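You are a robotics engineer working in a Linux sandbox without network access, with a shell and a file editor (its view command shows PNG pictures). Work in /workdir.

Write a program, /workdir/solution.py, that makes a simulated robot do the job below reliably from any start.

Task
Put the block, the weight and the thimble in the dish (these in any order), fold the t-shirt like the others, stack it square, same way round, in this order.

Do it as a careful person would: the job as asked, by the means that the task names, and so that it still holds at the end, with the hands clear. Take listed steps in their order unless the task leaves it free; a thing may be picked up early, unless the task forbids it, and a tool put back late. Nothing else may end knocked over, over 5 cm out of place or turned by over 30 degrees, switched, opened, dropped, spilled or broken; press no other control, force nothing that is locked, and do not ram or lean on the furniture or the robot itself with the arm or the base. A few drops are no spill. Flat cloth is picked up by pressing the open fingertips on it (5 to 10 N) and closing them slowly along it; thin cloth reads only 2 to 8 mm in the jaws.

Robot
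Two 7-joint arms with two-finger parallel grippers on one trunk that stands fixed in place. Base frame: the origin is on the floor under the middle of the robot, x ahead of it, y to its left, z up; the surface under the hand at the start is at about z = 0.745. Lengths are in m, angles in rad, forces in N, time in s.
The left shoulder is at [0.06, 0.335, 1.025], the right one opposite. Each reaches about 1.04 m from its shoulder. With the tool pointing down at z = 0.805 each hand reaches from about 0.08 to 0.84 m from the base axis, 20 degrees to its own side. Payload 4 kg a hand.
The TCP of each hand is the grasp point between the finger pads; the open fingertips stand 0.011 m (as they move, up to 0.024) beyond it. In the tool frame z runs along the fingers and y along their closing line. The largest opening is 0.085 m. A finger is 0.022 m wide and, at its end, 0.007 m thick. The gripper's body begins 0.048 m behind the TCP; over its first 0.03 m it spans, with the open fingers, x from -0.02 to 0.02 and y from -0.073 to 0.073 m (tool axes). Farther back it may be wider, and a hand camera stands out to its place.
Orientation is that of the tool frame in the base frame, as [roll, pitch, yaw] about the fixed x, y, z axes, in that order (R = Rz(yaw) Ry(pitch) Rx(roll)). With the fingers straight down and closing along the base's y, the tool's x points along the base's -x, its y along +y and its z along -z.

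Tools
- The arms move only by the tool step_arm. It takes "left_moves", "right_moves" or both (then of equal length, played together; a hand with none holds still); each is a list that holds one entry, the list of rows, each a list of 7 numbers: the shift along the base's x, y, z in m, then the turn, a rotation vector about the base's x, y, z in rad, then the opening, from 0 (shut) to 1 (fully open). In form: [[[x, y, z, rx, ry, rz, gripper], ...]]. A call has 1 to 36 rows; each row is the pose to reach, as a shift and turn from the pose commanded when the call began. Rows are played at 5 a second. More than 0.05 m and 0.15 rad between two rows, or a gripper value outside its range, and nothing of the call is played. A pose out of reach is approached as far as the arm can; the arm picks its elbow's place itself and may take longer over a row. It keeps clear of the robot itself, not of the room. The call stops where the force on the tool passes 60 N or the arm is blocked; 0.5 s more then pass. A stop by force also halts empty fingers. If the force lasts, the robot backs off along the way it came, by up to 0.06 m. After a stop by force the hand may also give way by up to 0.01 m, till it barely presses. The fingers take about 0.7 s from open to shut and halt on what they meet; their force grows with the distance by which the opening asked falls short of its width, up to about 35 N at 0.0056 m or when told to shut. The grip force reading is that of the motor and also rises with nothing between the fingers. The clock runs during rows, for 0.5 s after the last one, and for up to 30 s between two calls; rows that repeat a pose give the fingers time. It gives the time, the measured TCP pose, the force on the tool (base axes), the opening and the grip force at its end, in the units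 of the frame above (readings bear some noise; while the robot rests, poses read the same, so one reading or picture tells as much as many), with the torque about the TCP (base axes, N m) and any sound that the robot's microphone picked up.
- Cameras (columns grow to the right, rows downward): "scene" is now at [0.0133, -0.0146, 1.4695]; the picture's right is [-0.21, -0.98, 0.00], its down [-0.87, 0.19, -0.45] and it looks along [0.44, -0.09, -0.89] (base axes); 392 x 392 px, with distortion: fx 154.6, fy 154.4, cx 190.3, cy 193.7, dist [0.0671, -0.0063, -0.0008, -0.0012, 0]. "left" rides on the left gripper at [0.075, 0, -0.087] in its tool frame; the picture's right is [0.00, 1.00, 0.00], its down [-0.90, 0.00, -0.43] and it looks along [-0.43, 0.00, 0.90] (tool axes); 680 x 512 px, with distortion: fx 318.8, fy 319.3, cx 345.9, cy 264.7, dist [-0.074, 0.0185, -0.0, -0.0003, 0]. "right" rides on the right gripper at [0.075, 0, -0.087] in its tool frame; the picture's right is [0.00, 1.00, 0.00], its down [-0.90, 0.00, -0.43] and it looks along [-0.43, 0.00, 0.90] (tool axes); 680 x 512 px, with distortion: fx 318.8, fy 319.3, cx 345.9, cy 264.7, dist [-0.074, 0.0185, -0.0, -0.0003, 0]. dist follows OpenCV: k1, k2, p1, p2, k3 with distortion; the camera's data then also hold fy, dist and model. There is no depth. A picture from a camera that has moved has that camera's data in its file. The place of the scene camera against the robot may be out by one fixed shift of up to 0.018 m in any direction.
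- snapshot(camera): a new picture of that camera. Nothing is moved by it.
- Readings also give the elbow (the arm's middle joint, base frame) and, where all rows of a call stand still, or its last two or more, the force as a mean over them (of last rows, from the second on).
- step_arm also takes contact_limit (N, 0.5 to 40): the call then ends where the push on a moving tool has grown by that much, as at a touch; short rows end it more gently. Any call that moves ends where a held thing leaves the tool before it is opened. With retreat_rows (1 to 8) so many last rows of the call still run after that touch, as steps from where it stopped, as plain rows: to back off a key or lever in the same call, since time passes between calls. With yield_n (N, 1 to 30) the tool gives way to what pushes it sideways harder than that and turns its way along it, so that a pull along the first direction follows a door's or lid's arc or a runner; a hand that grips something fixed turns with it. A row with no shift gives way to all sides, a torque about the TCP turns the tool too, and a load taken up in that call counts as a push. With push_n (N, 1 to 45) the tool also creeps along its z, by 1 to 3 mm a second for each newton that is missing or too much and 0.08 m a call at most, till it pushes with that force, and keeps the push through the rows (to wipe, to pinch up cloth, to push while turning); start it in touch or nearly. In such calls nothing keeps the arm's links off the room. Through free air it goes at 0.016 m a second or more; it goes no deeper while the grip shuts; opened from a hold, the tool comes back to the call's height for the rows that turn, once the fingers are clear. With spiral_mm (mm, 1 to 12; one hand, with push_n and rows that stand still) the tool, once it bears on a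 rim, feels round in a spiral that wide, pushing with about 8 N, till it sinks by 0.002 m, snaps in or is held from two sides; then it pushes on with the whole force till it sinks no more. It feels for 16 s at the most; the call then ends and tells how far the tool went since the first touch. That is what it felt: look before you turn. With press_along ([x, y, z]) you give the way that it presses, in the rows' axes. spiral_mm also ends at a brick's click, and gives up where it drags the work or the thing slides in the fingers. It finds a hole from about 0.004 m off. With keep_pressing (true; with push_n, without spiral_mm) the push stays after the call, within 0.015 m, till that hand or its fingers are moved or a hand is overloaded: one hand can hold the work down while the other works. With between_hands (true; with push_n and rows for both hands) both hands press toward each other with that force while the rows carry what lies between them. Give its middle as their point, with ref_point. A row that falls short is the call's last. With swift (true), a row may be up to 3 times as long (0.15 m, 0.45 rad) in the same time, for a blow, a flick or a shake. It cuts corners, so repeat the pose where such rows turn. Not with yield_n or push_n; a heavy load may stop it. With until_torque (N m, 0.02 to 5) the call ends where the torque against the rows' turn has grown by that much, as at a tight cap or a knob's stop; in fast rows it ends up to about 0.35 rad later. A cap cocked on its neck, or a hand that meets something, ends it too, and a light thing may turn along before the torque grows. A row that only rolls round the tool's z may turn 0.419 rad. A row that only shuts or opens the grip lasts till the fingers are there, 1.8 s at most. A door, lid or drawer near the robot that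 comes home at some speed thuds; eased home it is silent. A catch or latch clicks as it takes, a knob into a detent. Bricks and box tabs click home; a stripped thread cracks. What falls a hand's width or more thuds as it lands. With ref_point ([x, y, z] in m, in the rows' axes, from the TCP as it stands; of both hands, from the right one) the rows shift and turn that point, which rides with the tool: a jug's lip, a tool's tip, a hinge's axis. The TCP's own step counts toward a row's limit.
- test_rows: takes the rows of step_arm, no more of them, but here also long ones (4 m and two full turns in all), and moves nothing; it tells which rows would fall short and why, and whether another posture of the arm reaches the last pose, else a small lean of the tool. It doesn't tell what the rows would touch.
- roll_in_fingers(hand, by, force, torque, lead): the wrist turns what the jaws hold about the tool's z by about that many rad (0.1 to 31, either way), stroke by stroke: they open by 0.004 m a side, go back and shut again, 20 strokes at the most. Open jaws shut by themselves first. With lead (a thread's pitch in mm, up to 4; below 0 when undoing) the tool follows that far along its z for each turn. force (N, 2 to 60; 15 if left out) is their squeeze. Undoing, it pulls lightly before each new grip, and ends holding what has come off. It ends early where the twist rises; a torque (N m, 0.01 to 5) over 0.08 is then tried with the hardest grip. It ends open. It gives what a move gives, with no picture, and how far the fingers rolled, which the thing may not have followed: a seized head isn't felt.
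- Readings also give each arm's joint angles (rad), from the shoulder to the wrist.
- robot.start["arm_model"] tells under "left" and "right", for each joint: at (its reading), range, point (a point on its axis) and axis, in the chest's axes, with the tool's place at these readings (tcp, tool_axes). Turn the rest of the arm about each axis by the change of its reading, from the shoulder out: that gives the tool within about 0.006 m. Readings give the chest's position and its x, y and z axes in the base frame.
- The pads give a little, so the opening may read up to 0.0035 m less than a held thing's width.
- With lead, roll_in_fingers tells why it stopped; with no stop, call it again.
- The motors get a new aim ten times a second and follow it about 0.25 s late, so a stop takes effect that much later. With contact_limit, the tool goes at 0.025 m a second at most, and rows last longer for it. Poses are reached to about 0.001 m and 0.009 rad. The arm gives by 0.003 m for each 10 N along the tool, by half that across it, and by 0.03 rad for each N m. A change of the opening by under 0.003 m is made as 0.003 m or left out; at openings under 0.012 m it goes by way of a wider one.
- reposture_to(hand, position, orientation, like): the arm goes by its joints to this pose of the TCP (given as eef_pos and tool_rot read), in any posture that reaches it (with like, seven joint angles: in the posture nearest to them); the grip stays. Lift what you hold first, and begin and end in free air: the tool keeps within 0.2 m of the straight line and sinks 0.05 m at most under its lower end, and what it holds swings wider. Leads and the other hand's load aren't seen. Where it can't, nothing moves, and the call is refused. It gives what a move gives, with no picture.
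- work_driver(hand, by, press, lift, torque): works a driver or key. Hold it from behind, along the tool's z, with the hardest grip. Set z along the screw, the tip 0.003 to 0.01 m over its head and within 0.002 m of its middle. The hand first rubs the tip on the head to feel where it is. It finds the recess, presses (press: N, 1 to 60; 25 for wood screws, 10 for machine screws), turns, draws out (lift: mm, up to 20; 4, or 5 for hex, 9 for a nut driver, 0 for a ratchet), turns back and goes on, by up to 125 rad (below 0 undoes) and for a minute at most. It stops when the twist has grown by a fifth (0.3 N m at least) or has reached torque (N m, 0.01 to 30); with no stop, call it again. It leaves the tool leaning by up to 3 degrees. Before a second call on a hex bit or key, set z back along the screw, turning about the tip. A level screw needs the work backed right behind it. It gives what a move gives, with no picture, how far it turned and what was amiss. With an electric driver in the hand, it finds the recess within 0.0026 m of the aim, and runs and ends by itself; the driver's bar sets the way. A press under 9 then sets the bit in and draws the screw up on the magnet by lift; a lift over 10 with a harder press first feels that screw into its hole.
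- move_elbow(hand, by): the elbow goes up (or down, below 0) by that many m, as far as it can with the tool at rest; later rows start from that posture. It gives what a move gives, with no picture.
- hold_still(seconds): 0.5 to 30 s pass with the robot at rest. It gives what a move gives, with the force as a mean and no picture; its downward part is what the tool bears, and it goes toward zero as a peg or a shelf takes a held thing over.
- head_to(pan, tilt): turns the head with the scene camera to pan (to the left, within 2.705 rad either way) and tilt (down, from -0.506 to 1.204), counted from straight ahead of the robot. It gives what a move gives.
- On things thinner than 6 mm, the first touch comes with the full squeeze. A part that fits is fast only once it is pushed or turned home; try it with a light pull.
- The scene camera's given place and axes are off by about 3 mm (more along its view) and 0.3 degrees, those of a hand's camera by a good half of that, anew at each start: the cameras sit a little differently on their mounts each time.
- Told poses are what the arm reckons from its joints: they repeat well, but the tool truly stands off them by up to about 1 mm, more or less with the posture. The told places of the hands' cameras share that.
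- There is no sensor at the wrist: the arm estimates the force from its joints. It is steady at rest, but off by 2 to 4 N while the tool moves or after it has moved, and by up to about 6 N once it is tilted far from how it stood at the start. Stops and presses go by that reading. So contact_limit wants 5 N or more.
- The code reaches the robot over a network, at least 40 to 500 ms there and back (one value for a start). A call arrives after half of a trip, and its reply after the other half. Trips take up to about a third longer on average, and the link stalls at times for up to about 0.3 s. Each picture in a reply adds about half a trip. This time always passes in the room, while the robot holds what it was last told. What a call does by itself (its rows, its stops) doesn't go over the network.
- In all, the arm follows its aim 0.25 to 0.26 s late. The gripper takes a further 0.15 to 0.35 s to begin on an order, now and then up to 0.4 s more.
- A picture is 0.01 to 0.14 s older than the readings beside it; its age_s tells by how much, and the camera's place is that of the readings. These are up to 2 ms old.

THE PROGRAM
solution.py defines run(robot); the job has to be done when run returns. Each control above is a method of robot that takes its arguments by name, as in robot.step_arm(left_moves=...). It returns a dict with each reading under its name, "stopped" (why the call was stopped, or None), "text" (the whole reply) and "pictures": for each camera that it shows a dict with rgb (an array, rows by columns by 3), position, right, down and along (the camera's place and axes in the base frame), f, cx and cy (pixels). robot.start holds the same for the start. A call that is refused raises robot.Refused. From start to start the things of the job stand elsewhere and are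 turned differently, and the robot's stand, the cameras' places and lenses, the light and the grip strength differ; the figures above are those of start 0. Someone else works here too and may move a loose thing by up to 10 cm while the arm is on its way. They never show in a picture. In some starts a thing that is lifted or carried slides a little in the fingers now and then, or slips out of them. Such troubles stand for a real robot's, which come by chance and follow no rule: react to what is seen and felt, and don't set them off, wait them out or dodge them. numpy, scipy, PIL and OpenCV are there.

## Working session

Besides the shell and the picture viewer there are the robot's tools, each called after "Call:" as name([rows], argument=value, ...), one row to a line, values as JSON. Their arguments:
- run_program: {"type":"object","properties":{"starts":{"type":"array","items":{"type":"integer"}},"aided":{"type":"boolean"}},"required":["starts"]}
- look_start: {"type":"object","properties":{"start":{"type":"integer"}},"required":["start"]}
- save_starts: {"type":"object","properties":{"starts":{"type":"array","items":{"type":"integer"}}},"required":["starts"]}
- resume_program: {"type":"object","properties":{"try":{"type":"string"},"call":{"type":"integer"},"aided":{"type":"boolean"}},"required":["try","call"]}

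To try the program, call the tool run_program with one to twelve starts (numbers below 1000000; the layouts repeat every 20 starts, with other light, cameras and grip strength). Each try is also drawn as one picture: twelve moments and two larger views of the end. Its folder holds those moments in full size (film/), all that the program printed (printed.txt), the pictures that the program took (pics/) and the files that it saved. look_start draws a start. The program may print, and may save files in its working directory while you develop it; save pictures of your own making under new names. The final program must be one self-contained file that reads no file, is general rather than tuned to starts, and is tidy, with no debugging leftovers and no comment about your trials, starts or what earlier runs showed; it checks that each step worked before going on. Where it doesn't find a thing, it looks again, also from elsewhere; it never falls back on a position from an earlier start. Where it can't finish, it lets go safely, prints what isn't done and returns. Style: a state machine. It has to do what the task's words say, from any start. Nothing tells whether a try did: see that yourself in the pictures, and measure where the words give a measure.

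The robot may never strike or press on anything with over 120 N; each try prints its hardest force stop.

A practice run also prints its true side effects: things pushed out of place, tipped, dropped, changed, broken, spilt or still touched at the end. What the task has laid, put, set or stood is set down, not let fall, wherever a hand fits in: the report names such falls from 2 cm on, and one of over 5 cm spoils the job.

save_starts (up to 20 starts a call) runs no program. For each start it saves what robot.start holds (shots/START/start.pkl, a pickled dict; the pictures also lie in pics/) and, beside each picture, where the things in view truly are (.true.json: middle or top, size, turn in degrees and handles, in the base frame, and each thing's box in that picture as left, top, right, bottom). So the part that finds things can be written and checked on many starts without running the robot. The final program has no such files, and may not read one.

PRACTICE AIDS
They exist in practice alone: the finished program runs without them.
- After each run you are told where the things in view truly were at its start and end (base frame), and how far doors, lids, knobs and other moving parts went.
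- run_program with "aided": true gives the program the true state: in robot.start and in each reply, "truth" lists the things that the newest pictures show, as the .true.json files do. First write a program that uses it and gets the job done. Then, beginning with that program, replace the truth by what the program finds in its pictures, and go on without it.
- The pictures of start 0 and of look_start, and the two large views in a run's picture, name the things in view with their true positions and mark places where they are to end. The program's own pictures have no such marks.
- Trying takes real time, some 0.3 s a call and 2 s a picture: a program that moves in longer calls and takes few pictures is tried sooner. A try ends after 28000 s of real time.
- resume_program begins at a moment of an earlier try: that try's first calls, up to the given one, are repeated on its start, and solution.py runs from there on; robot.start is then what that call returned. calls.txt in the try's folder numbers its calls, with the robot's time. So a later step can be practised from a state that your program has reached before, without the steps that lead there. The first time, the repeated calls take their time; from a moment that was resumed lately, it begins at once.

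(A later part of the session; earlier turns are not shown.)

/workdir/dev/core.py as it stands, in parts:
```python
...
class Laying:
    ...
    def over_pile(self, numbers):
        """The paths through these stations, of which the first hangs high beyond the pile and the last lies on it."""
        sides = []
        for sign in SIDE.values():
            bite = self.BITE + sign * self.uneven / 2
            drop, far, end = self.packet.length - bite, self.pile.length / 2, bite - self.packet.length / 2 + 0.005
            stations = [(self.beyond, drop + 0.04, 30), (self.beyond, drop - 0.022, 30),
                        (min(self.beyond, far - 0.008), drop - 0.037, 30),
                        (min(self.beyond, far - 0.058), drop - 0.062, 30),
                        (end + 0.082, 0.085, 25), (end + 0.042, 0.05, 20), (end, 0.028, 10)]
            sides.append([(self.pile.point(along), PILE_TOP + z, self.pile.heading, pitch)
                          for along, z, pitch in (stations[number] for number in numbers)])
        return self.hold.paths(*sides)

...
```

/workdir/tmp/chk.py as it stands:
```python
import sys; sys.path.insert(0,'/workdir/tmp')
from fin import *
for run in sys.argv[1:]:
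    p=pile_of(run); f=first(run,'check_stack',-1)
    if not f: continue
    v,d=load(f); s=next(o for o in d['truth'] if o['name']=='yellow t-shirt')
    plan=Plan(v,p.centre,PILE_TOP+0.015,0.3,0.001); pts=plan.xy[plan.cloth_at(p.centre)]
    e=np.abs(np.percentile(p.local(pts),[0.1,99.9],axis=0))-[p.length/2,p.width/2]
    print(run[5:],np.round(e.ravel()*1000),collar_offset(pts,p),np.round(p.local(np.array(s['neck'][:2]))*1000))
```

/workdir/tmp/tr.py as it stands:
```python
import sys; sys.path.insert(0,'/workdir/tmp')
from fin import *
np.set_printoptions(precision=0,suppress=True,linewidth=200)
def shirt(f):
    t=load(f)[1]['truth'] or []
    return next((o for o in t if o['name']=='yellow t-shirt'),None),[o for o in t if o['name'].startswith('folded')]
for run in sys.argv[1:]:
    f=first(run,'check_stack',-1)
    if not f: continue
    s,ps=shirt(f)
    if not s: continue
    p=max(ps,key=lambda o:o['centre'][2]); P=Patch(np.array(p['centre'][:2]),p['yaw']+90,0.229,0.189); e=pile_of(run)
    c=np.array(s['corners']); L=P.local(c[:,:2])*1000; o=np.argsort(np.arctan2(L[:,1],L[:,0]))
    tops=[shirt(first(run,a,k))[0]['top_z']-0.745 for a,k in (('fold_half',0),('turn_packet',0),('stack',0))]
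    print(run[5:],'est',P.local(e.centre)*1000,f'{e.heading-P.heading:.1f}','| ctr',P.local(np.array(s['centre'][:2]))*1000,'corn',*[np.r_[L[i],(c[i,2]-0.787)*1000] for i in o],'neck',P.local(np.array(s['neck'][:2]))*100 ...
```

Call:
run_program(starts=[8,48,1008,2008,208,2007,47,2014,1014,1010,1001,1016], aided=true)

```text
start 8: the program ran to its end; ended at 274 s after 127 calls; force stops 0; side effects: none; picture: runs/039_start8/film.png
truly, at the start (base frame, m): block middle [0.427, -0.217, 0.766], turned -87.0 degrees; dish top [0.447, 0.073, 0.749], turned -90.0 degrees; weight middle [0.55, -0.308, 0.765], turned 91.0 degrees; thimble middle [0.537, -0.127, 0.761], turned 90.0 degrees; yellow t-shirt middle [0.568, -0.217, 0.747], its own corners (two of the hem, then the upper outer ends) [[0.337, -0.383, 0.747], [0.337, -0.05, 0.747], [0.683, 0.036, 0.748], [0.683, -0.469, 0.748]], the middle of its top edge [0.771, -0.217, 0.747], 100% lying open; dish middle [0.447, 0.073, 0.755], turned -90.0 degrees; folded yellow t-shirt middle [0.458, -0.605, 0.776], turned -84.0 degrees; folded yellow t-shirt middle [0.47, -0.596, 0.755], turned -86.0 degrees
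truly, at the end (base frame, m): block middle [0.443, 0.096, 0.766], turned 180.0 degrees; dish top [0.447, 0.073, 0.749], turned -90.0 degrees; weight middle [0.409, 0.05, 0.767], turned 92.0 degrees; yellow t-shirt middle [0.462, -0.605, 0.8], its own corners (two of the hem, then the upper outer ends) [[0.559, -0.566, 0.792], [0.572, -0.64, 0.794], [0.494, -0.539, 0.804], [0.506, -0.662, 0.798]], the middle of its top edge [0.576, -0.597, 0.786], 26% lying open; folded yellow t-shirt middle [0.458, -0.605, 0.776], turned -84.0 degrees; folded yellow t-shirt middle [0.47, -0.596, 0.755], turned -86.0 degrees; dish middle [0.447, 0.073, 0.755], turned -90.0 degrees
 p5.5,3.5 d3.5,3.5 p2.3,4.3 d2.3,4.3 p6.2,6.2 d6.2,5.9 p7.0,7.0 d6.6,6.6 stray 0 neck[117.  -6.]Done: the things are in the dish and the t-shirt is folded and stacked.
end c127 real=2009

start 48: the program ran to its end; ended at 258 s after 126 calls; force stops 0; side effects: none; picture: runs/039_start48/film.png
truly, at the start (base frame, m): block middle [0.427, -0.217, 0.766], turned -87.0 degrees; dish top [0.447, 0.073, 0.749], turned -90.0 degrees; weight middle [0.549, -0.308, 0.765], turned 91.0 degrees; thimble middle [0.537, -0.127, 0.761], turned 90.0 degrees; yellow t-shirt middle [0.568, -0.217, 0.747], its own corners (two of the hem, then the upper outer ends) [[0.337, -0.384, 0.747], [0.337, -0.051, 0.747], [0.683, 0.035, 0.748], [0.683, -0.469, 0.748]], the middle of its top edge [0.771, -0.217, 0.747], 100% lying open; dish middle [0.447, 0.073, 0.755], turned -90.0 degrees; folded yellow t-shirt middle [0.458, -0.605, 0.776], turned -84.0 degrees; folded yellow t-shirt middle [0.47, -0.596, 0.755], turned -86.0 degrees
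truly, at the end (base frame, m): block middle [0.441, 0.094, 0.766], turned 178.0 degrees; dish top [0.447, 0.073, 0.749], turned -90.0 degrees; weight middle [0.406, 0.05, 0.767], turned 91.0 degrees; thimble middle [0.494, 0.041, 0.761], turned 90.0 degrees; yellow t-shirt middle [0.459, -0.605, 0.799], its own corners (two of the hem, then the upper outer ends) [[0.557, -0.555, 0.794], [0.573, -0.633, 0.797], [0.5, -0.542, 0.801], [0.496, -0.653, 0.801]], the middle of its top edge [0.572, -0.597, 0.794], 26% lying open; folded yellow t-shirt middle [0.458, -0.605, 0.776], turned -84.0 degrees; folded yellow t-shirt middle [0.47, -0.596, 0.755], turned -86.0 degrees; dish middle [0.447, 0.073, 0.755], turned -90.0 degrees
 p3.6,3.6 d3.6,3.6 p2.7,4.4 d2.7,4.0 p6.8,6.4 d7.2,6.4 p8.0,7.6 d7.6,7.6 stray -10 neck[116.  -6.]Done: the things are in the dish and the t-shirt is folded and stacked.
end c126 real=1835

start 1008: the program ran to its end; ended at 257 s after 126 calls; force stops 0; side effects: none; picture: runs/039_start1008/film.png
truly, at the start (base frame, m): block middle [0.427, -0.217, 0.766], turned -87.0 degrees; dish top [0.447, 0.073, 0.749], turned -90.0 degrees; weight middle [0.549, -0.308, 0.765], turned 91.0 degrees; thimble middle [0.537, -0.127, 0.761], turned 90.0 degrees; yellow t-shirt middle [0.568, -0.217, 0.747], its own corners (two of the hem, then the upper outer ends) [[0.337, -0.384, 0.747], [0.337, -0.051, 0.747], [0.683, 0.035, 0.748], [0.683, -0.469, 0.748]], the middle of its top edge [0.771, -0.217, 0.747], 100% lying open; folded yellow t-shirt middle [0.458, -0.605, 0.776], turned -84.0 degrees; dish middle [0.447, 0.073, 0.755], turned -90.0 degrees; folded yellow t-shirt middle [0.47, -0.596, 0.755], turned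 -86.0 degrees
truly, at the end (base frame, m): block middle [0.442, 0.096, 0.766], turned -180.0 degrees; dish top [0.447, 0.073, 0.749], turned -90.0 degrees; weight middle [0.406, 0.048, 0.767], turned 95.0 degrees; yellow t-shirt middle [0.457, -0.605, 0.801], its own corners (two of the hem, then the upper outer ends) [[0.548, -0.567, 0.797], [0.561, -0.639, 0.792], [0.499, -0.549, 0.809], [0.5, -0.619, 0.791]], the middle of its top edge [0.572, -0.597, 0.787], 26% lying open; folded yellow t-shirt middle [0.458, -0.605, 0.776], turned -84.0 degrees; folded yellow t-shirt middle [0.47, -0.596, 0.755], turned -86.0 degrees; dish middle [0.447, 0.073, 0.755], turned -90.0 degrees
 p3.7,3.3 d3.7,3.0 p3.0,4.4 d3.0,4.1 p5.9,6.7 d5.9,6.3 p7.8,7.0 d7.0,6.7 stray -4 neck[117.  -9.]Done: the things are in the dish and the t-shirt is folded and stacked.
end c126 real=1862

start 2008: the program ran to its end; ended at 288 s after 126 calls; force stops 0; side effects: none; picture: runs/039_start2008/film.png
truly, at the start (base frame, m): block middle [0.427, -0.217, 0.766], turned -87.0 degrees; dish top [0.447, 0.073, 0.749], turned -90.0 degrees; weight middle [0.55, -0.308, 0.765], turned 91.0 degrees; thimble middle [0.537, -0.127, 0.761], turned 90.0 degrees; yellow t-shirt middle [0.568, -0.217, 0.747], its own corners (two of the hem, then the upper outer ends) [[0.337, -0.383, 0.747], [0.337, -0.05, 0.747], [0.683, 0.036, 0.748], [0.683, -0.469, 0.748]], the middle of its top edge [0.771, -0.217, 0.747], 100% lying open; dish middle [0.447, 0.073, 0.755], turned -90.0 degrees; folded yellow t-shirt middle [0.458, -0.605, 0.776], turned -84.0 degrees; folded yellow t-shirt middle [0.47, -0.596, 0.755], turned -86.0 degrees
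truly, at the end (base frame, m): block middle [0.44, 0.093, 0.766], turned 179.0 degrees; dish top [0.447, 0.073, 0.749], turned -90.0 degrees; weight middle [0.405, 0.047, 0.767], turned 93.0 degrees; yellow t-shirt middle [0.456, -0.606, 0.8], its own corners (two of the hem, then the upper outer ends) [[0.549, -0.559, 0.795], [0.56, -0.632, 0.792], [0.485, -0.544, 0.81], [0.491, -0.653, 0.796]], the middle of its top edge [0.575, -0.602, 0.786], 27% lying open; folded yellow t-shirt middle [0.458, -0.605, 0.776], turned -84.0 degrees; folded yellow t-shirt middle [0.47, -0.596, 0.755], turned -86.0 degrees; dish middle [0.447, 0.073, 0.755], turned -90.0 degrees
 p4.6,5.3 d3.8,3.5 p3.5,3.8 d3.2,3.8 p7.3,6.6 d7.3,6.3 p8.4,7.7 d7.7,7.3 stray -12 neck[121. -12.]Done: the things are in the dish and the t-shirt is folded and stacked.
end c126 real=1981

start 208: the program ran to its end; ended at 301 s after 126 calls; force stops 0; side effects: none; picture: runs/039_start208/film.png
truly, at the start (base frame, m): block middle [0.427, -0.217, 0.766], turned -87.0 degrees; dish top [0.447, 0.073, 0.749], turned -90.0 degrees; weight middle [0.549, -0.308, 0.765], turned 91.0 degrees; thimble middle [0.537, -0.127, 0.761], turned 90.0 degrees; yellow t-shirt middle [0.568, -0.217, 0.747], its own corners (two of the hem, then the upper outer ends) [[0.337, -0.384, 0.747], [0.337, -0.051, 0.747], [0.683, 0.035, 0.748], [0.683, -0.469, 0.748]], the middle of its top edge [0.771, -0.217, 0.747], 100% lying open; dish middle [0.447, 0.073, 0.755], turned -90.0 degrees; folded yellow t-shirt middle [0.458, -0.605, 0.776], turned -84.0 degrees; folded yellow t-shirt middle [0.47, -0.596, 0.755], turned -86.0 degrees
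truly, at the end (base frame, m): block middle [0.444, 0.098, 0.766], turned 180.0 degrees; dish top [0.447, 0.074, 0.749], turned -90.0 degrees; weight middle [0.409, 0.049, 0.767], turned 91.0 degrees; yellow t-shirt middle [0.45, -0.603, 0.8], its own corners (two of the hem, then the upper outer ends) [[0.541, -0.567, 0.798], [0.559, -0.626, 0.796], [0.5, -0.55, 0.802], [0.481, -0.649, 0.797]], the middle of its top edge [0.565, -0.585, 0.788], 27% lying open; folded yellow t-shirt middle [0.458, -0.605, 0.776], turned -84.0 degrees; folded yellow t-shirt middle [0.47, -0.596, 0.755], turned -86.0 degrees; dish middle [0.447, 0.074, 0.755], turned -90.0 degrees
 p3.8,4.8 d3.5,4.8 p3.8,3.5 d3.5,3.5 p6.4,6.1 d6.4,6.1 p8.0,7.0 d7.7,6.7 stray 10 neck[119.  -1.]Done: the things are in the dish and the t-shirt is folded and stacked.
end c126 real=2034

start 2007: the program ran to its end; ended at 262 s after 127 calls; force stops 0; side effects: none; picture: runs/039_start2007/film.png
truly, at the start (base frame, m): block middle [0.377, -0.167, 0.766], turned -87.0 degrees; dish top [0.397, 0.123, 0.749], turned -90.0 degrees; weight middle [0.51, -0.258, 0.765], turned 89.0 degrees; thimble middle [0.487, -0.077, 0.761], turned 90.0 degrees; yellow t-shirt middle [0.518, -0.167, 0.747], its own corners (two of the hem, then the upper outer ends) [[0.287, -0.333, 0.747], [0.287, 0.0, 0.747], [0.633, 0.086, 0.748], [0.633, -0.419, 0.748]], the middle of its top edge [0.721, -0.167, 0.747], 100% lying open; dish middle [0.397, 0.123, 0.755], turned -90.0 degrees; folded yellow t-shirt middle [0.502, -0.568, 0.776], turned -102.0 degrees; folded yellow t-shirt middle [0.511, -0.569, 0.755], turned -105.0 degrees
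truly, at the end (base frame, m): block middle [0.393, 0.144, 0.766], turned 178.0 degrees; dish top [0.397, 0.123, 0.749], turned -90.0 degrees; weight middle [0.358, 0.1, 0.767], turned 89.0 degrees; thimble middle [0.447, 0.091, 0.761], turned 90.0 degrees; yellow t-shirt middle [0.507, -0.57, 0.799], its own corners (two of the hem, then the upper outer ends) [[0.611, -0.557, 0.797], [0.599, -0.645, 0.791], [0.568, -0.533, 0.801], [0.546, -0.587, 0.791]], the middle of its top edge [0.614, -0.604, 0.789], 26% lying open; folded yellow t-shirt middle [0.501, -0.568, 0.776], turned -102.0 degrees; folded yellow t-shirt middle [0.511, -0.569, 0.755], turned -105.0 degrees; dish middle [0.397, 0.123, 0.755], turned -90.0 degrees
 p6.5,2.7 d5.5,2.5 p2.5,4.7 d2.5,4.0 p7.3,7.5 d7.3,7.5 p7.3,8.0 d6.7,7.5 stray -14 neck[119. -16.]Done: the things are in the dish and the t-shirt is folded and stacked.
end c127 real=1896

start 47: the program ran to its end; ended at 266 s after 131 calls; force stops 0; side effects: none; picture: runs/039_start47/film.png
truly, at the start (base frame, m): block middle [0.377, -0.167, 0.766], turned -87.0 degrees; dish top [0.397, 0.123, 0.749], turned -90.0 degrees; weight middle [0.51, -0.258, 0.765], turned 89.0 degrees; thimble middle [0.487, -0.077, 0.761], turned 90.0 degrees; yellow t-shirt middle [0.518, -0.167, 0.747], its own corners (two of the hem, then the upper outer ends) [[0.287, -0.333, 0.747], [0.287, 0.0, 0.747], [0.633, 0.086, 0.748], [0.633, -0.419, 0.748]], the middle of its top edge [0.721, -0.167, 0.747], 100% lying open; dish middle [0.397, 0.123, 0.755], turned -90.0 degrees; folded yellow t-shirt middle [0.502, -0.568, 0.776], turned -102.0 degrees; folded yellow t-shirt middle [0.511, -0.569, 0.755], turned -105.0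 degrees
truly, at the end (base frame, m): block middle [0.394, 0.142, 0.766], turned 180.0 degrees; dish top [0.397, 0.123, 0.749], turned -90.0 degrees; weight middle [0.36, 0.097, 0.767], turned 90.0 degrees; yellow t-shirt middle [0.509, -0.566, 0.799], its own corners (two of the hem, then the upper outer ends) [[0.61, -0.55, 0.794], [0.593, -0.63, 0.792], [0.575, -0.532, 0.802], [0.533, -0.616, 0.795]], the middle of its top edge [0.618, -0.592, 0.785], 26% lying open; folded yellow t-shirt middle [0.502, -0.563, 0.776], turned -100.0 degrees; folded yellow t-shirt middle [0.511, -0.567, 0.755], turned -103.0 degrees; dish middle [0.397, 0.123, 0.755], turned -90.0 degrees
 p4.0,2.3 d4.0,2.3 p2.3,4.4 d2.3,4.4 p6.1,6.3 d6.1,6.3 p7.6,6.7 d7.1,6.3 stray -10 neck[119.  -7.]Done: the things are in the dish and the t-shirt is folded and stacked.
end c131 real=1956

start 2014: the program ran to its end; ended at 285 s after 136 calls; force stops 0; side effects: none; picture: runs/039_start2014/film.png
truly, at the start (base frame, m): block middle [0.477, -0.167, 0.766], turned -87.0 degrees; dish top [0.497, 0.123, 0.749], turned -90.0 degrees; weight middle [0.61, -0.254, 0.765], turned 89.0 degrees; thimble middle [0.587, -0.077, 0.761], turned 90.0 degrees; yellow t-shirt middle [0.618, -0.167, 0.747], its own corners (two of the hem, then the upper outer ends) [[0.387, -0.333, 0.747], [0.387, 0.0, 0.747], [0.733, 0.086, 0.748], [0.733, -0.419, 0.748]], the middle of its top edge [0.821, -0.167, 0.747], 100% lying open; folded yellow t-shirt middle [0.581, -0.546, 0.776], turned -94.0 degrees; dish middle [0.497, 0.123, 0.755], turned -90.0 degrees; folded yellow t-shirt middle [0.591, -0.547, 0.755], turned -97.0 degrees
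truly, at the end (base frame, m): block middle [0.491, 0.145, 0.766], turned 178.0 degrees; dish top [0.497, 0.123, 0.749], turned -90.0 degrees; weight middle [0.458, 0.1, 0.767], turned 90.0 degrees; yellow t-shirt middle [0.585, -0.537, 0.8], its own corners (two of the hem, then the upper outer ends) [[0.683, -0.502, 0.796], [0.692, -0.591, 0.797], [0.636, -0.485, 0.801], [0.626, -0.573, 0.797]], the middle of its top edge [0.698, -0.541, 0.787], 26% lying open; folded yellow t-shirt middle [0.581, -0.54, 0.776], turned -90.0 degrees; folded yellow t-shirt middle [0.591, -0.54, 0.755], turned -94.0 degrees; dish middle [0.497, 0.123, 0.755], turned -90.0 degrees
 p4.4,4.4 d4.0,4.4 p4.8,4.4 d4.4,4.8 p6.8,6.8 d6.8,6.8 p8.0,7.6 d7.2,7.2 stray -15 neck[116. -11.] stray -9 neck[118.  -4.]Done: the things are in the dish and the t-shirt is folded and stacked.
end c136 real=2073

start 1014: the program ran to its end; ended at 283 s after 130 calls; force stops 0; side effects: none; picture: runs/039_start1014/film.png
truly, at the start (base frame, m): block middle [0.477, -0.167, 0.766], turned -87.0 degrees; dish top [0.497, 0.123, 0.749], turned -90.0 degrees; weight middle [0.61, -0.254, 0.765], turned 89.0 degrees; thimble middle [0.587, -0.077, 0.761], turned 90.0 degrees; yellow t-shirt middle [0.618, -0.167, 0.747], its own corners (two of the hem, then the upper outer ends) [[0.387, -0.333, 0.747], [0.387, 0.0, 0.747], [0.733, 0.086, 0.748], [0.733, -0.419, 0.748]], the middle of its top edge [0.821, -0.167, 0.747], 100% lying open; dish middle [0.497, 0.123, 0.755], turned -90.0 degrees; folded yellow t-shirt middle [0.581, -0.546, 0.776], turned -94.0 degrees; folded yellow t-shirt middle [0.591, -0.547, 0.755], turned -97.0 degrees
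truly, at the end (base frame, m): block middle [0.493, 0.144, 0.766], turned 179.0 degrees; dish top [0.497, 0.123, 0.749], turned -90.0 degrees; weight middle [0.458, 0.1, 0.767], turned 89.0 degrees; yellow t-shirt middle [0.574, -0.539, 0.798], its own corners (two of the hem, then the upper outer ends) [[0.678, -0.517, 0.797], [0.685, -0.587, 0.798], [0.619, -0.477, 0.8], [0.6, -0.592, 0.797]], the middle of its top edge [0.687, -0.53, 0.797], 26% lying open; folded yellow t-shirt middle [0.581, -0.541, 0.776], turned -91.0 degrees; folded yellow t-shirt middle [0.591, -0.541, 0.755], turned -95.0 degrees; dish middle [0.497, 0.123, 0.755], turned -90.0 degrees
 p5.4,3.7 d5.1,3.7 p3.7,4.1 d3.7,4.1 p6.5,6.5 d6.5,6.5 p9.2,7.5 d8.8,7.1 stray 12 neck[113.  16.]Done: the things are in the dish and the t-shirt is folded and stacked.
end c130 real=1982

start 1010: the program ran to its end; ended at 314 s after 134 calls; force stops 0; side effects: none; picture: runs/039_start1010/film.png
truly, at the start (base frame, m): block middle [0.477, -0.167, 0.766], turned -87.0 degrees; dish top [0.497, 0.123, 0.749], turned -90.0 degrees; weight middle [0.607, -0.257, 0.765], turned 90.0 degrees; thimble middle [0.587, -0.077, 0.761], turned 90.0 degrees; yellow t-shirt middle [0.618, -0.167, 0.747], its own corners (two of the hem, then the upper outer ends) [[0.387, -0.333, 0.747], [0.387, 0.0, 0.747], [0.733, 0.086, 0.748], [0.733, -0.419, 0.748]], the middle of its top edge [0.821, -0.167, 0.747], 100% lying open; dish middle [0.497, 0.123, 0.755], turned -90.0 degrees; folded yellow t-shirt middle [0.595, -0.56, 0.776], turned -108.0 degrees; folded yellow t-shirt middle [0.604, -0.558, 0.755], turned -111.0 degrees
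truly, at the end (base frame, m): block middle [0.492, 0.147, 0.766], turned 180.0 degrees; dish top [0.497, 0.123, 0.749], turned -90.0 degrees; weight middle [0.458, 0.098, 0.767], turned 90.0 degrees; thimble middle [0.546, 0.088, 0.761], turned 90.0 degrees; yellow t-shirt middle [0.592, -0.53, 0.8], its own corners (two of the hem, then the upper outer ends) [[0.687, -0.5, 0.799], [0.698, -0.572, 0.797], [0.631, -0.469, 0.801], [0.617, -0.588, 0.796]], the middle of its top edge [0.708, -0.529, 0.791], 26% lying open; folded yellow t-shirt middle [0.597, -0.531, 0.776], turned -91.0 degrees; folded yellow t-shirt middle [0.607, -0.531, 0.755], turned -94.0 degrees; dish middle [0.497, 0.123, 0.755], turned -90.0 degrees
 p3.2,3.2 d3.2,2.8 p4.4,4.0 d4.4,4.0 p6.4,6.0 d6.0,6.0 p8.4,7.2 d8.4,6.8 stray -4 neck[116.  -0.]Done: the things are in the dish and the t-shirt is folded and stacked.
end c134 real=2069

start 1001: the program ran to its end; ended at 256 s after 126 calls; force stops 0; side effects: none; picture: runs/039_start1001/film.png
truly, at the start (base frame, m): block middle [0.327, -0.217, 0.766], turned -87.0 degrees; dish top [0.347, 0.073, 0.749], turned -90.0 degrees; weight middle [0.457, -0.307, 0.765], turned 90.0 degrees; thimble middle [0.437, -0.127, 0.761], turned 90.0 degrees; yellow t-shirt middle [0.468, -0.217, 0.747], its own corners (two of the hem, then the upper outer ends) [[0.237, -0.383, 0.747], [0.237, -0.05, 0.747], [0.583, 0.036, 0.748], [0.583, -0.469, 0.748]], the middle of its top edge [0.671, -0.217, 0.747], 100% lying open; dish middle [0.347, 0.073, 0.755], turned -90.0 degrees; folded yellow t-shirt middle [0.392, -0.597, 0.776], turned -80.0 degrees; folded yellow t-shirt middle [0.403, -0.585, 0.755], turned -83.0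 degrees
truly, at the end (base frame, m): block middle [0.341, 0.092, 0.766], turned 178.0 degrees; dish top [0.347, 0.073, 0.749], turned -90.0 degrees; weight middle [0.308, 0.048, 0.767], turned 92.0 degrees; yellow t-shirt middle [0.389, -0.598, 0.802], its own corners (two of the hem, then the upper outer ends) [[0.479, -0.535, 0.796], [0.505, -0.625, 0.797], [0.436, -0.539, 0.811], [0.424, -0.625, 0.797]], the middle of its top edge [0.5, -0.582, 0.789], 26% lying open; folded yellow t-shirt middle [0.392, -0.597, 0.776], turned -80.0 degrees; folded yellow t-shirt middle [0.403, -0.585, 0.755], turned -83.0 degrees; dish middle [0.347, 0.073, 0.755], turned -90.0 degrees
 p3.6,4.9 d3.6,4.3 p2.9,4.3 d2.3,4.3 p5.9,7.2 d5.9,7.2 p7.6,7.2 d7.2,6.8 stray -12 neck[112. -10.]Done: the things are in the dish and the t-shirt is folded and stacked.
end c126 real=1935

start 1016: the program ran to its end; ended at 288 s after 126 calls; force stops 0; side effects: none; picture: runs/039_start1016/film.png
truly, at the start (base frame, m): block middle [0.477, -0.117, 0.766], turned -87.0 degrees; dish top [0.497, 0.173, 0.749], turned -90.0 degrees; weight middle [0.607, -0.207, 0.765], turned 90.0 degrees; thimble middle [0.587, -0.027, 0.761], turned 90.0 degrees; yellow t-shirt middle [0.618, -0.117, 0.747], its own corners (two of the hem, then the upper outer ends) [[0.387, -0.284, 0.747], [0.387, 0.049, 0.747], [0.733, 0.135, 0.748], [0.733, -0.369, 0.748]], the middle of its top edge [0.821, -0.117, 0.747], 100% lying open; dish middle [0.497, 0.173, 0.755], turned -90.0 degrees; folded yellow t-shirt middle [0.586, -0.51, 0.776], turned -92.0 degrees; folded yellow t-shirt middle [0.596, -0.509, 0.755], turned -95.0 degrees
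truly, at the end (base frame, m): block middle [0.488, 0.194, 0.766], turned -180.0 degrees; dish top [0.497, 0.173, 0.749], turned -90.0 degrees; weight middle [0.461, 0.145, 0.767], turned 90.0 degrees; yellow t-shirt middle [0.587, -0.509, 0.799], its own corners (two of the hem, then the upper outer ends) [[0.685, -0.48, 0.797], [0.684, -0.557, 0.796], [0.633, -0.46, 0.802], [0.636, -0.532, 0.794]], the middle of its top edge [0.701, -0.514, 0.786], 27% lying open; folded yellow t-shirt middle [0.586, -0.51, 0.776], turned -92.0 degrees; folded yellow t-shirt middle [0.596, -0.509, 0.755], turned -95.0 degrees; dish middle [0.497, 0.173, 0.755], turned -90.0 degrees
 p3.6,2.4 d3.6,2.4 p2.4,4.3 d1.9,4.3 p6.7,5.3 d6.7,5.3 p7.2,6.7 d6.7,6.5 stray 7 neck[115.  -4.]Done: the things are in the dish and the t-shirt is folded and stacked.
end c126 real=2053
```

```bash
cd /workdir; cp dev/core.py solution.py; python tmp/tr.py runs/039_* | cut -d'|' -f1,2 | sed 's/tops.*//'; python tmp/chk.py runs/039_*; python tmp/fin.py e runs/039_*
```

```text
039_start1001 est [-2.  3.] -0.3 | ctr [-3. -0.] corn [-95. -81.  18.] [ 99. -92.   9.] [98. 84. 14.] [-104.   70.   14.] neck [109.  -4.] 
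039_start1008 est [-3.  4.] 0.4 | ctr [-1.  0.] corn [-100.  -76.   18.] [107. -94.  16.] [103.  87.   3.] [-94.  82.  14.] neck [114.  -4.] 
039_start1010 est [-4.  1.] 0.0 | ctr [-5.  1.] corn [-98. -83.  17.] [104. -87.  11.] [94. 93. 15.] [-99.  86.  16.] neck [111.   4.] 
039_start1014 est [-2.  3.] -0.7 | ctr [-7.  2.] corn [-104.  -80.   24.] [ 90. -99.   6.] [92. 93.  2.] [-98.  86.  19.] neck [106.  13.] 
039_start1016 est [-1.  6.] -0.2 | ctr [1. 1.] corn [-96. -80.  28.] [107. -91.  14.] [117.  81.   9.] [-92.  87.  22.] neck [115.   0.] 
039_start2007 est [-1.  4.] -0.4 | ctr [ 6. -1.] corn [-92. -79.  23.] [103. -91.  11.] [103.  86.  11.] [-89.  79.  20.] neck [118. -12.] 
039_start2008 est [-4.  3.] 0.1 | ctr [-2. -1.] corn [-96. -84.  17.] [110. -90.   8.] [111.  82.   5.] [-93.  82.   6.] neck [117.  -9.] 
039_start2014 est [-1.  5.] -0.8 | ctr [4. 3.] corn [-92. -77.  16.] [108. -91.  12.] [97. 98.  7.] [-91.  82.  19.] neck [117.  -1.] 
039_start208 est [-3.  2.] 0.3 | ctr [-8.  3.] corn [-105.  -79.   13.] [103. -91.  18.] [89. 95.  7.] [-108.   82.   13.] neck [109.   9.] 
039_start47 est [-0. -1.] -0.2 | ctr [ 7. -2.] corn [-97. -73.  23.] [104. -98.   8.] [112.  83.   8.] [-86.  83.  20.] neck [119.  -8.] 
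039_start48 est [-2.  1.] 0.3 | ctr [ 1. -0.] corn [-95. -82.  22.] [105. -94.  21.] [104.  87.  12.] [-91.  82.  10.] neck [114.  -4.] 
039_start8 est [0. 0.] 0.1 | ctr [ 4. -0.] corn [-94. -78.  23.] [115. -85.  15.] [109.  86.   6.] [-90.  79.  16.] neck [118.  -4.] 
039_start1001 [-4.  3. 14. -3.] -0.008 [111.  -6.]
039_start1008 [-9. 10. 16. -6.] -0.01 [117.  -9.]
039_start1010 [-7.  4. 13.  2.] 0.002 [115.   3.]
039_start1014 [-4. 12. 11. -1.] 0.007 [107.  12.]
039_start1016 [-1. 12.  9. -6.] -0.01 [116.  -5.]
039_start2007 [-6. 12. 14. -6.] -0.017 [119. -15.]
039_start2008 [-10.   8.  16.  -7.] -0.019 [121. -12.]
039_start2014 [-7.  9. 17.  1.] -0.007 [118.  -4.]
039_start208 [-0.  2. 11.  3.] 0.005 [111.   6.]
039_start47 [-2.  9. 10. -0.] -0.009 [120.  -7.]
039_start48 [-7.  5. 16. -0.] -0.007 [116.  -6.]
039_start8 [-5. -1. 14. -2.] -0.007 [118.  -5.]
```

View /workdir/tmp/a.png

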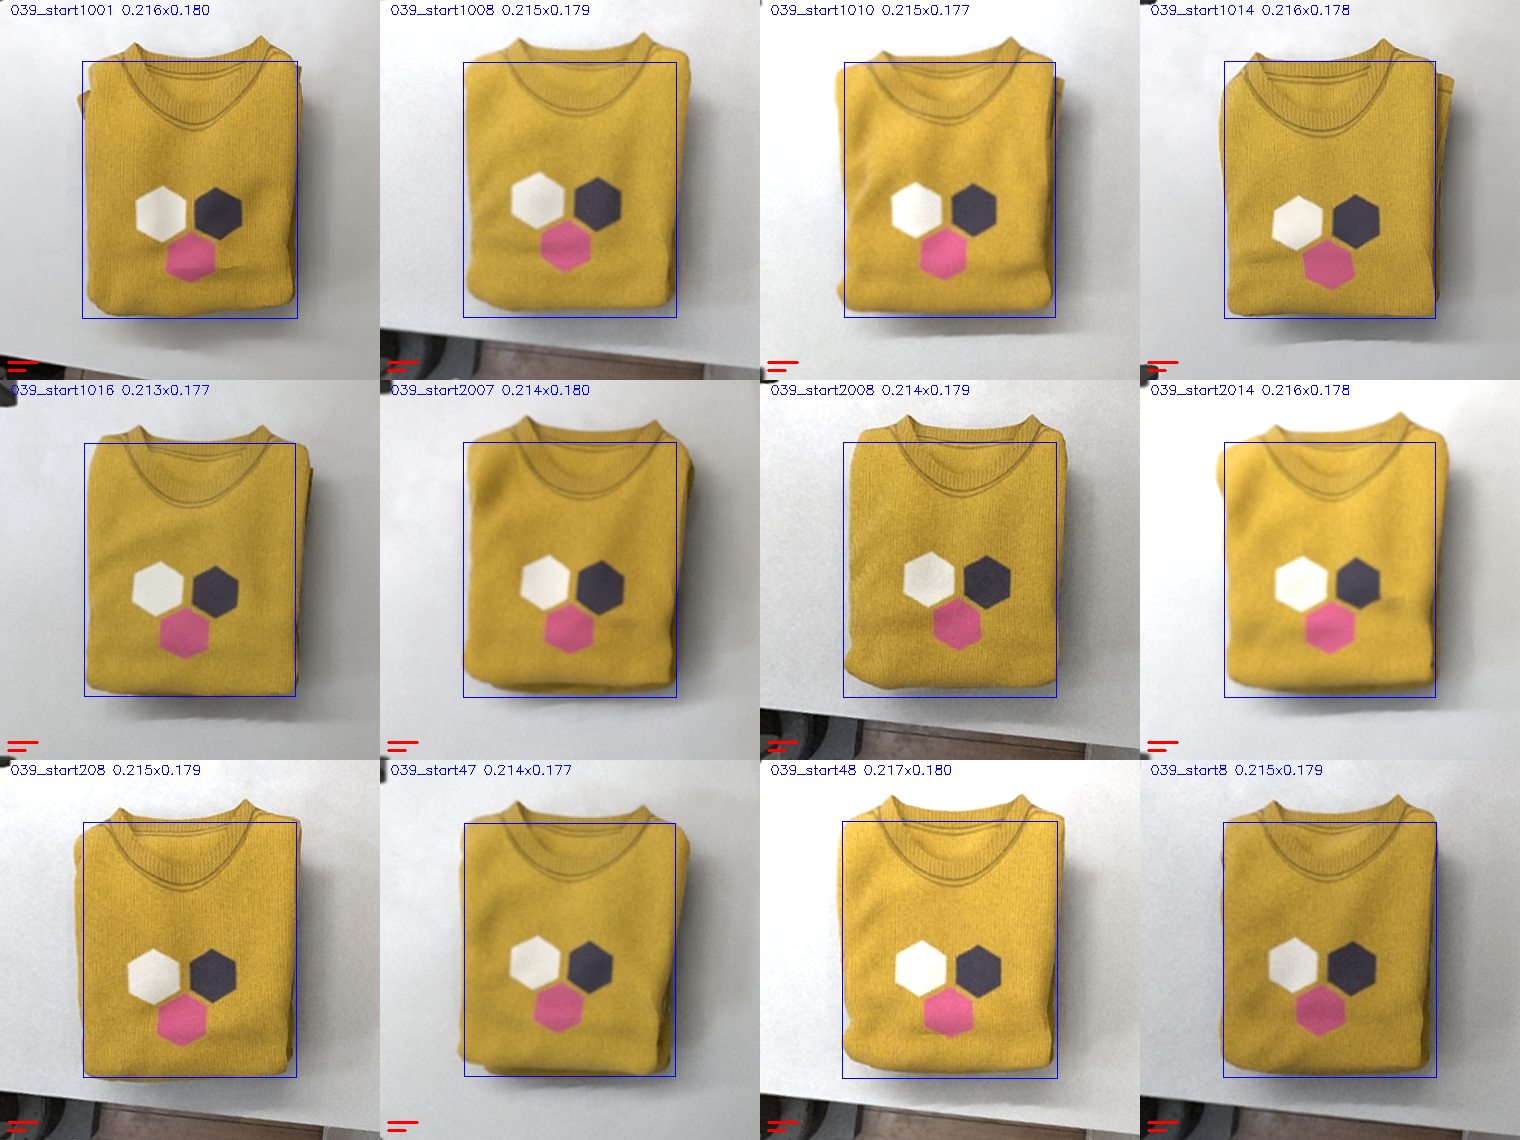

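```bash
cd /workdir; sed -i 's|bite - self.packet.length / 2 + 0.005|bite - self.packet.length / 2 + 0.001|' dev/core.py; awk 'length>120{print NR": "length}' dev/core.py; cp dev/core.py solution.py; cp dev/core.py dev/core_040.py; python -c "import solution"; sed -n '/^class Laying/,/def lift/p;/def stray_on_pile/,$p' solution.py; grep -nE "open\(|truth|pickle|import " solution.py
```

```text
class Laying:
    """The way of the packet, hanging by its fold from both hands, from the table onto the pile."""

    BITE = 0.042
    HOLD = EdgeHold(0.38 * FOLDED_WIDTH, {"left": 90, "right": -270}, {"left": 30, "right": 0})
    SHUT = replace(HOLD, half_span=0.058)        # the leaning fingers creep inward as they pinch
    LOWEST = PILE_TOP + FOLDED_LENGTH - BITE - 0.04

    def __init__(self, hold, packet, middle, pile):
        self.hold, self.packet, self.middle, self.pile = hold, packet, middle, pile
        self.beyond = pile.length / 2 + self.reach(pile, hold)
        self.high = PILE_TOP + packet.length - self.BITE + 0.04
        self.uneven = 0.005          # how much more of the cloth the leaning left hand bites off than the right

    @classmethod
    def reach(cls, pile, hold=SHUT):
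        """How far past the pile's far edge the packet can be lowered, up to as far as is of use."""
        return next((past for past in np.arange(0.05, -0.12, -0.002)
                     if hold.reaches(pile.point(pile.length / 2 + past), cls.LOWEST, pile.heading)), -0.12)

    def lift(self):
    def stray_on_pile(self):
        """How far the collar of the packet, still held, lies to the left of the pile's middle."""
        plan = Plan(self.arms.view("left"), self.pile.point(0.08), PILE_TOP + 0.02, 0.17, 0.001)
        offset = collar_offset(plan.xy[plan.cloth_at(self.pile.point(0.06), 0.005)], self.pile)
        return 0.0 if offset is None else offset - 0.004     # the slanting view shows it a little too far left

    def stack(self):
        """Take the packet up by its fold and lay it on the pile, anew if it comes to lie askew."""
        points = self.look_at_folded(TABLE + 0.012)
        packet, pile = self.shirt, self.pile
        if max(abs(packet.length - FOLDED_LENGTH), abs(packet.width - FOLDED_WIDTH)) > 0.04:
            self.folded = False
            raise Unfinished("the folded t-shirt is out of shape")
        if Laying.reach(pile) < -pile.length / 2:
            raise Unfinished("the pile is out of the left hand's reach")
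        hold, middle = self.pinch_end(points, packet.heading, Laying.HOLD, Laying.BITE, 0.0063, 0.005)
        laying = Laying(hold, packet, middle, replace(pile, centre=pile.point(0, packet.local(middle)[1])))
        self.draw(laying.lift(), step=0.025)
        self.draw(laying.carry(), step=0.025, rest=3)
        for tries_left in (1, 0):
            self.draw(laying.lower(), step=0.02, rest=1)
            self.draw(laying.wipe(), step=0.015, rest=2)
            stray = self.stray_on_pile()
            if abs(stray) < 0.015 or not tries_left:
                break
            self.draw(laying.peel(), step=0.02, rest=4)
            laying.uneven += 0.5 * np.clip(stray, -0.035, 0.035)
        return self.leave_packet

    def leave_packet(self):
        if min(self.arms.width(hand) for hand in SIDE) < 0.012:
            self.release({hand: -self.pile.ahead * (Laying.BITE + 0.01) for hand in SIDE}, rise=-0.004)
        return self.check_stack

    def check_stack(self):
        self.park("left")
        view = self.arms.look_down("right", self.pile.centre, 0.29, self.pile.heading + Laying.HOLD.yaw["right"])
        plan = Plan(view, self.pile.centre, PILE_TOP + 0.015, 0.3, 0.001)
        points = plan.xy[plan.cloth_at(self.pile.centre)]
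        edges = np.abs(np.percentile(self.pile.local(points), [0.1, 99.9], axis=0))
        overhang = np.abs(edges - [self.pile.length / 2, self.pile.width / 2]).max()
        stray = abs(collar_offset(points, self.pile) or 0.0)
        if max(overhang, stray) > 0.025:
            raise Unfinished(f"the edges lie up to {overhang * 100:.1f} cm and the collar {stray * 100:.1f} cm off")
        self.stacked = True
        print("Done: the things are in the dish and the t-shirt is folded and stacked.")


def run(robot):
    job = Job(robot)
    try:
        job.run(job.survey)
    except Unfinished as reason:
        job.let_go()
        print(f"Stopped because {reason}. Not done: {'; '.join(job.not_done())}.")
14:from collections import Counter
15:from contextlib import suppress
16:from dataclasses import dataclass, replace
18:import cv2
19:import numpy as np
20:from scipy.spatial.transform import Rotation
```

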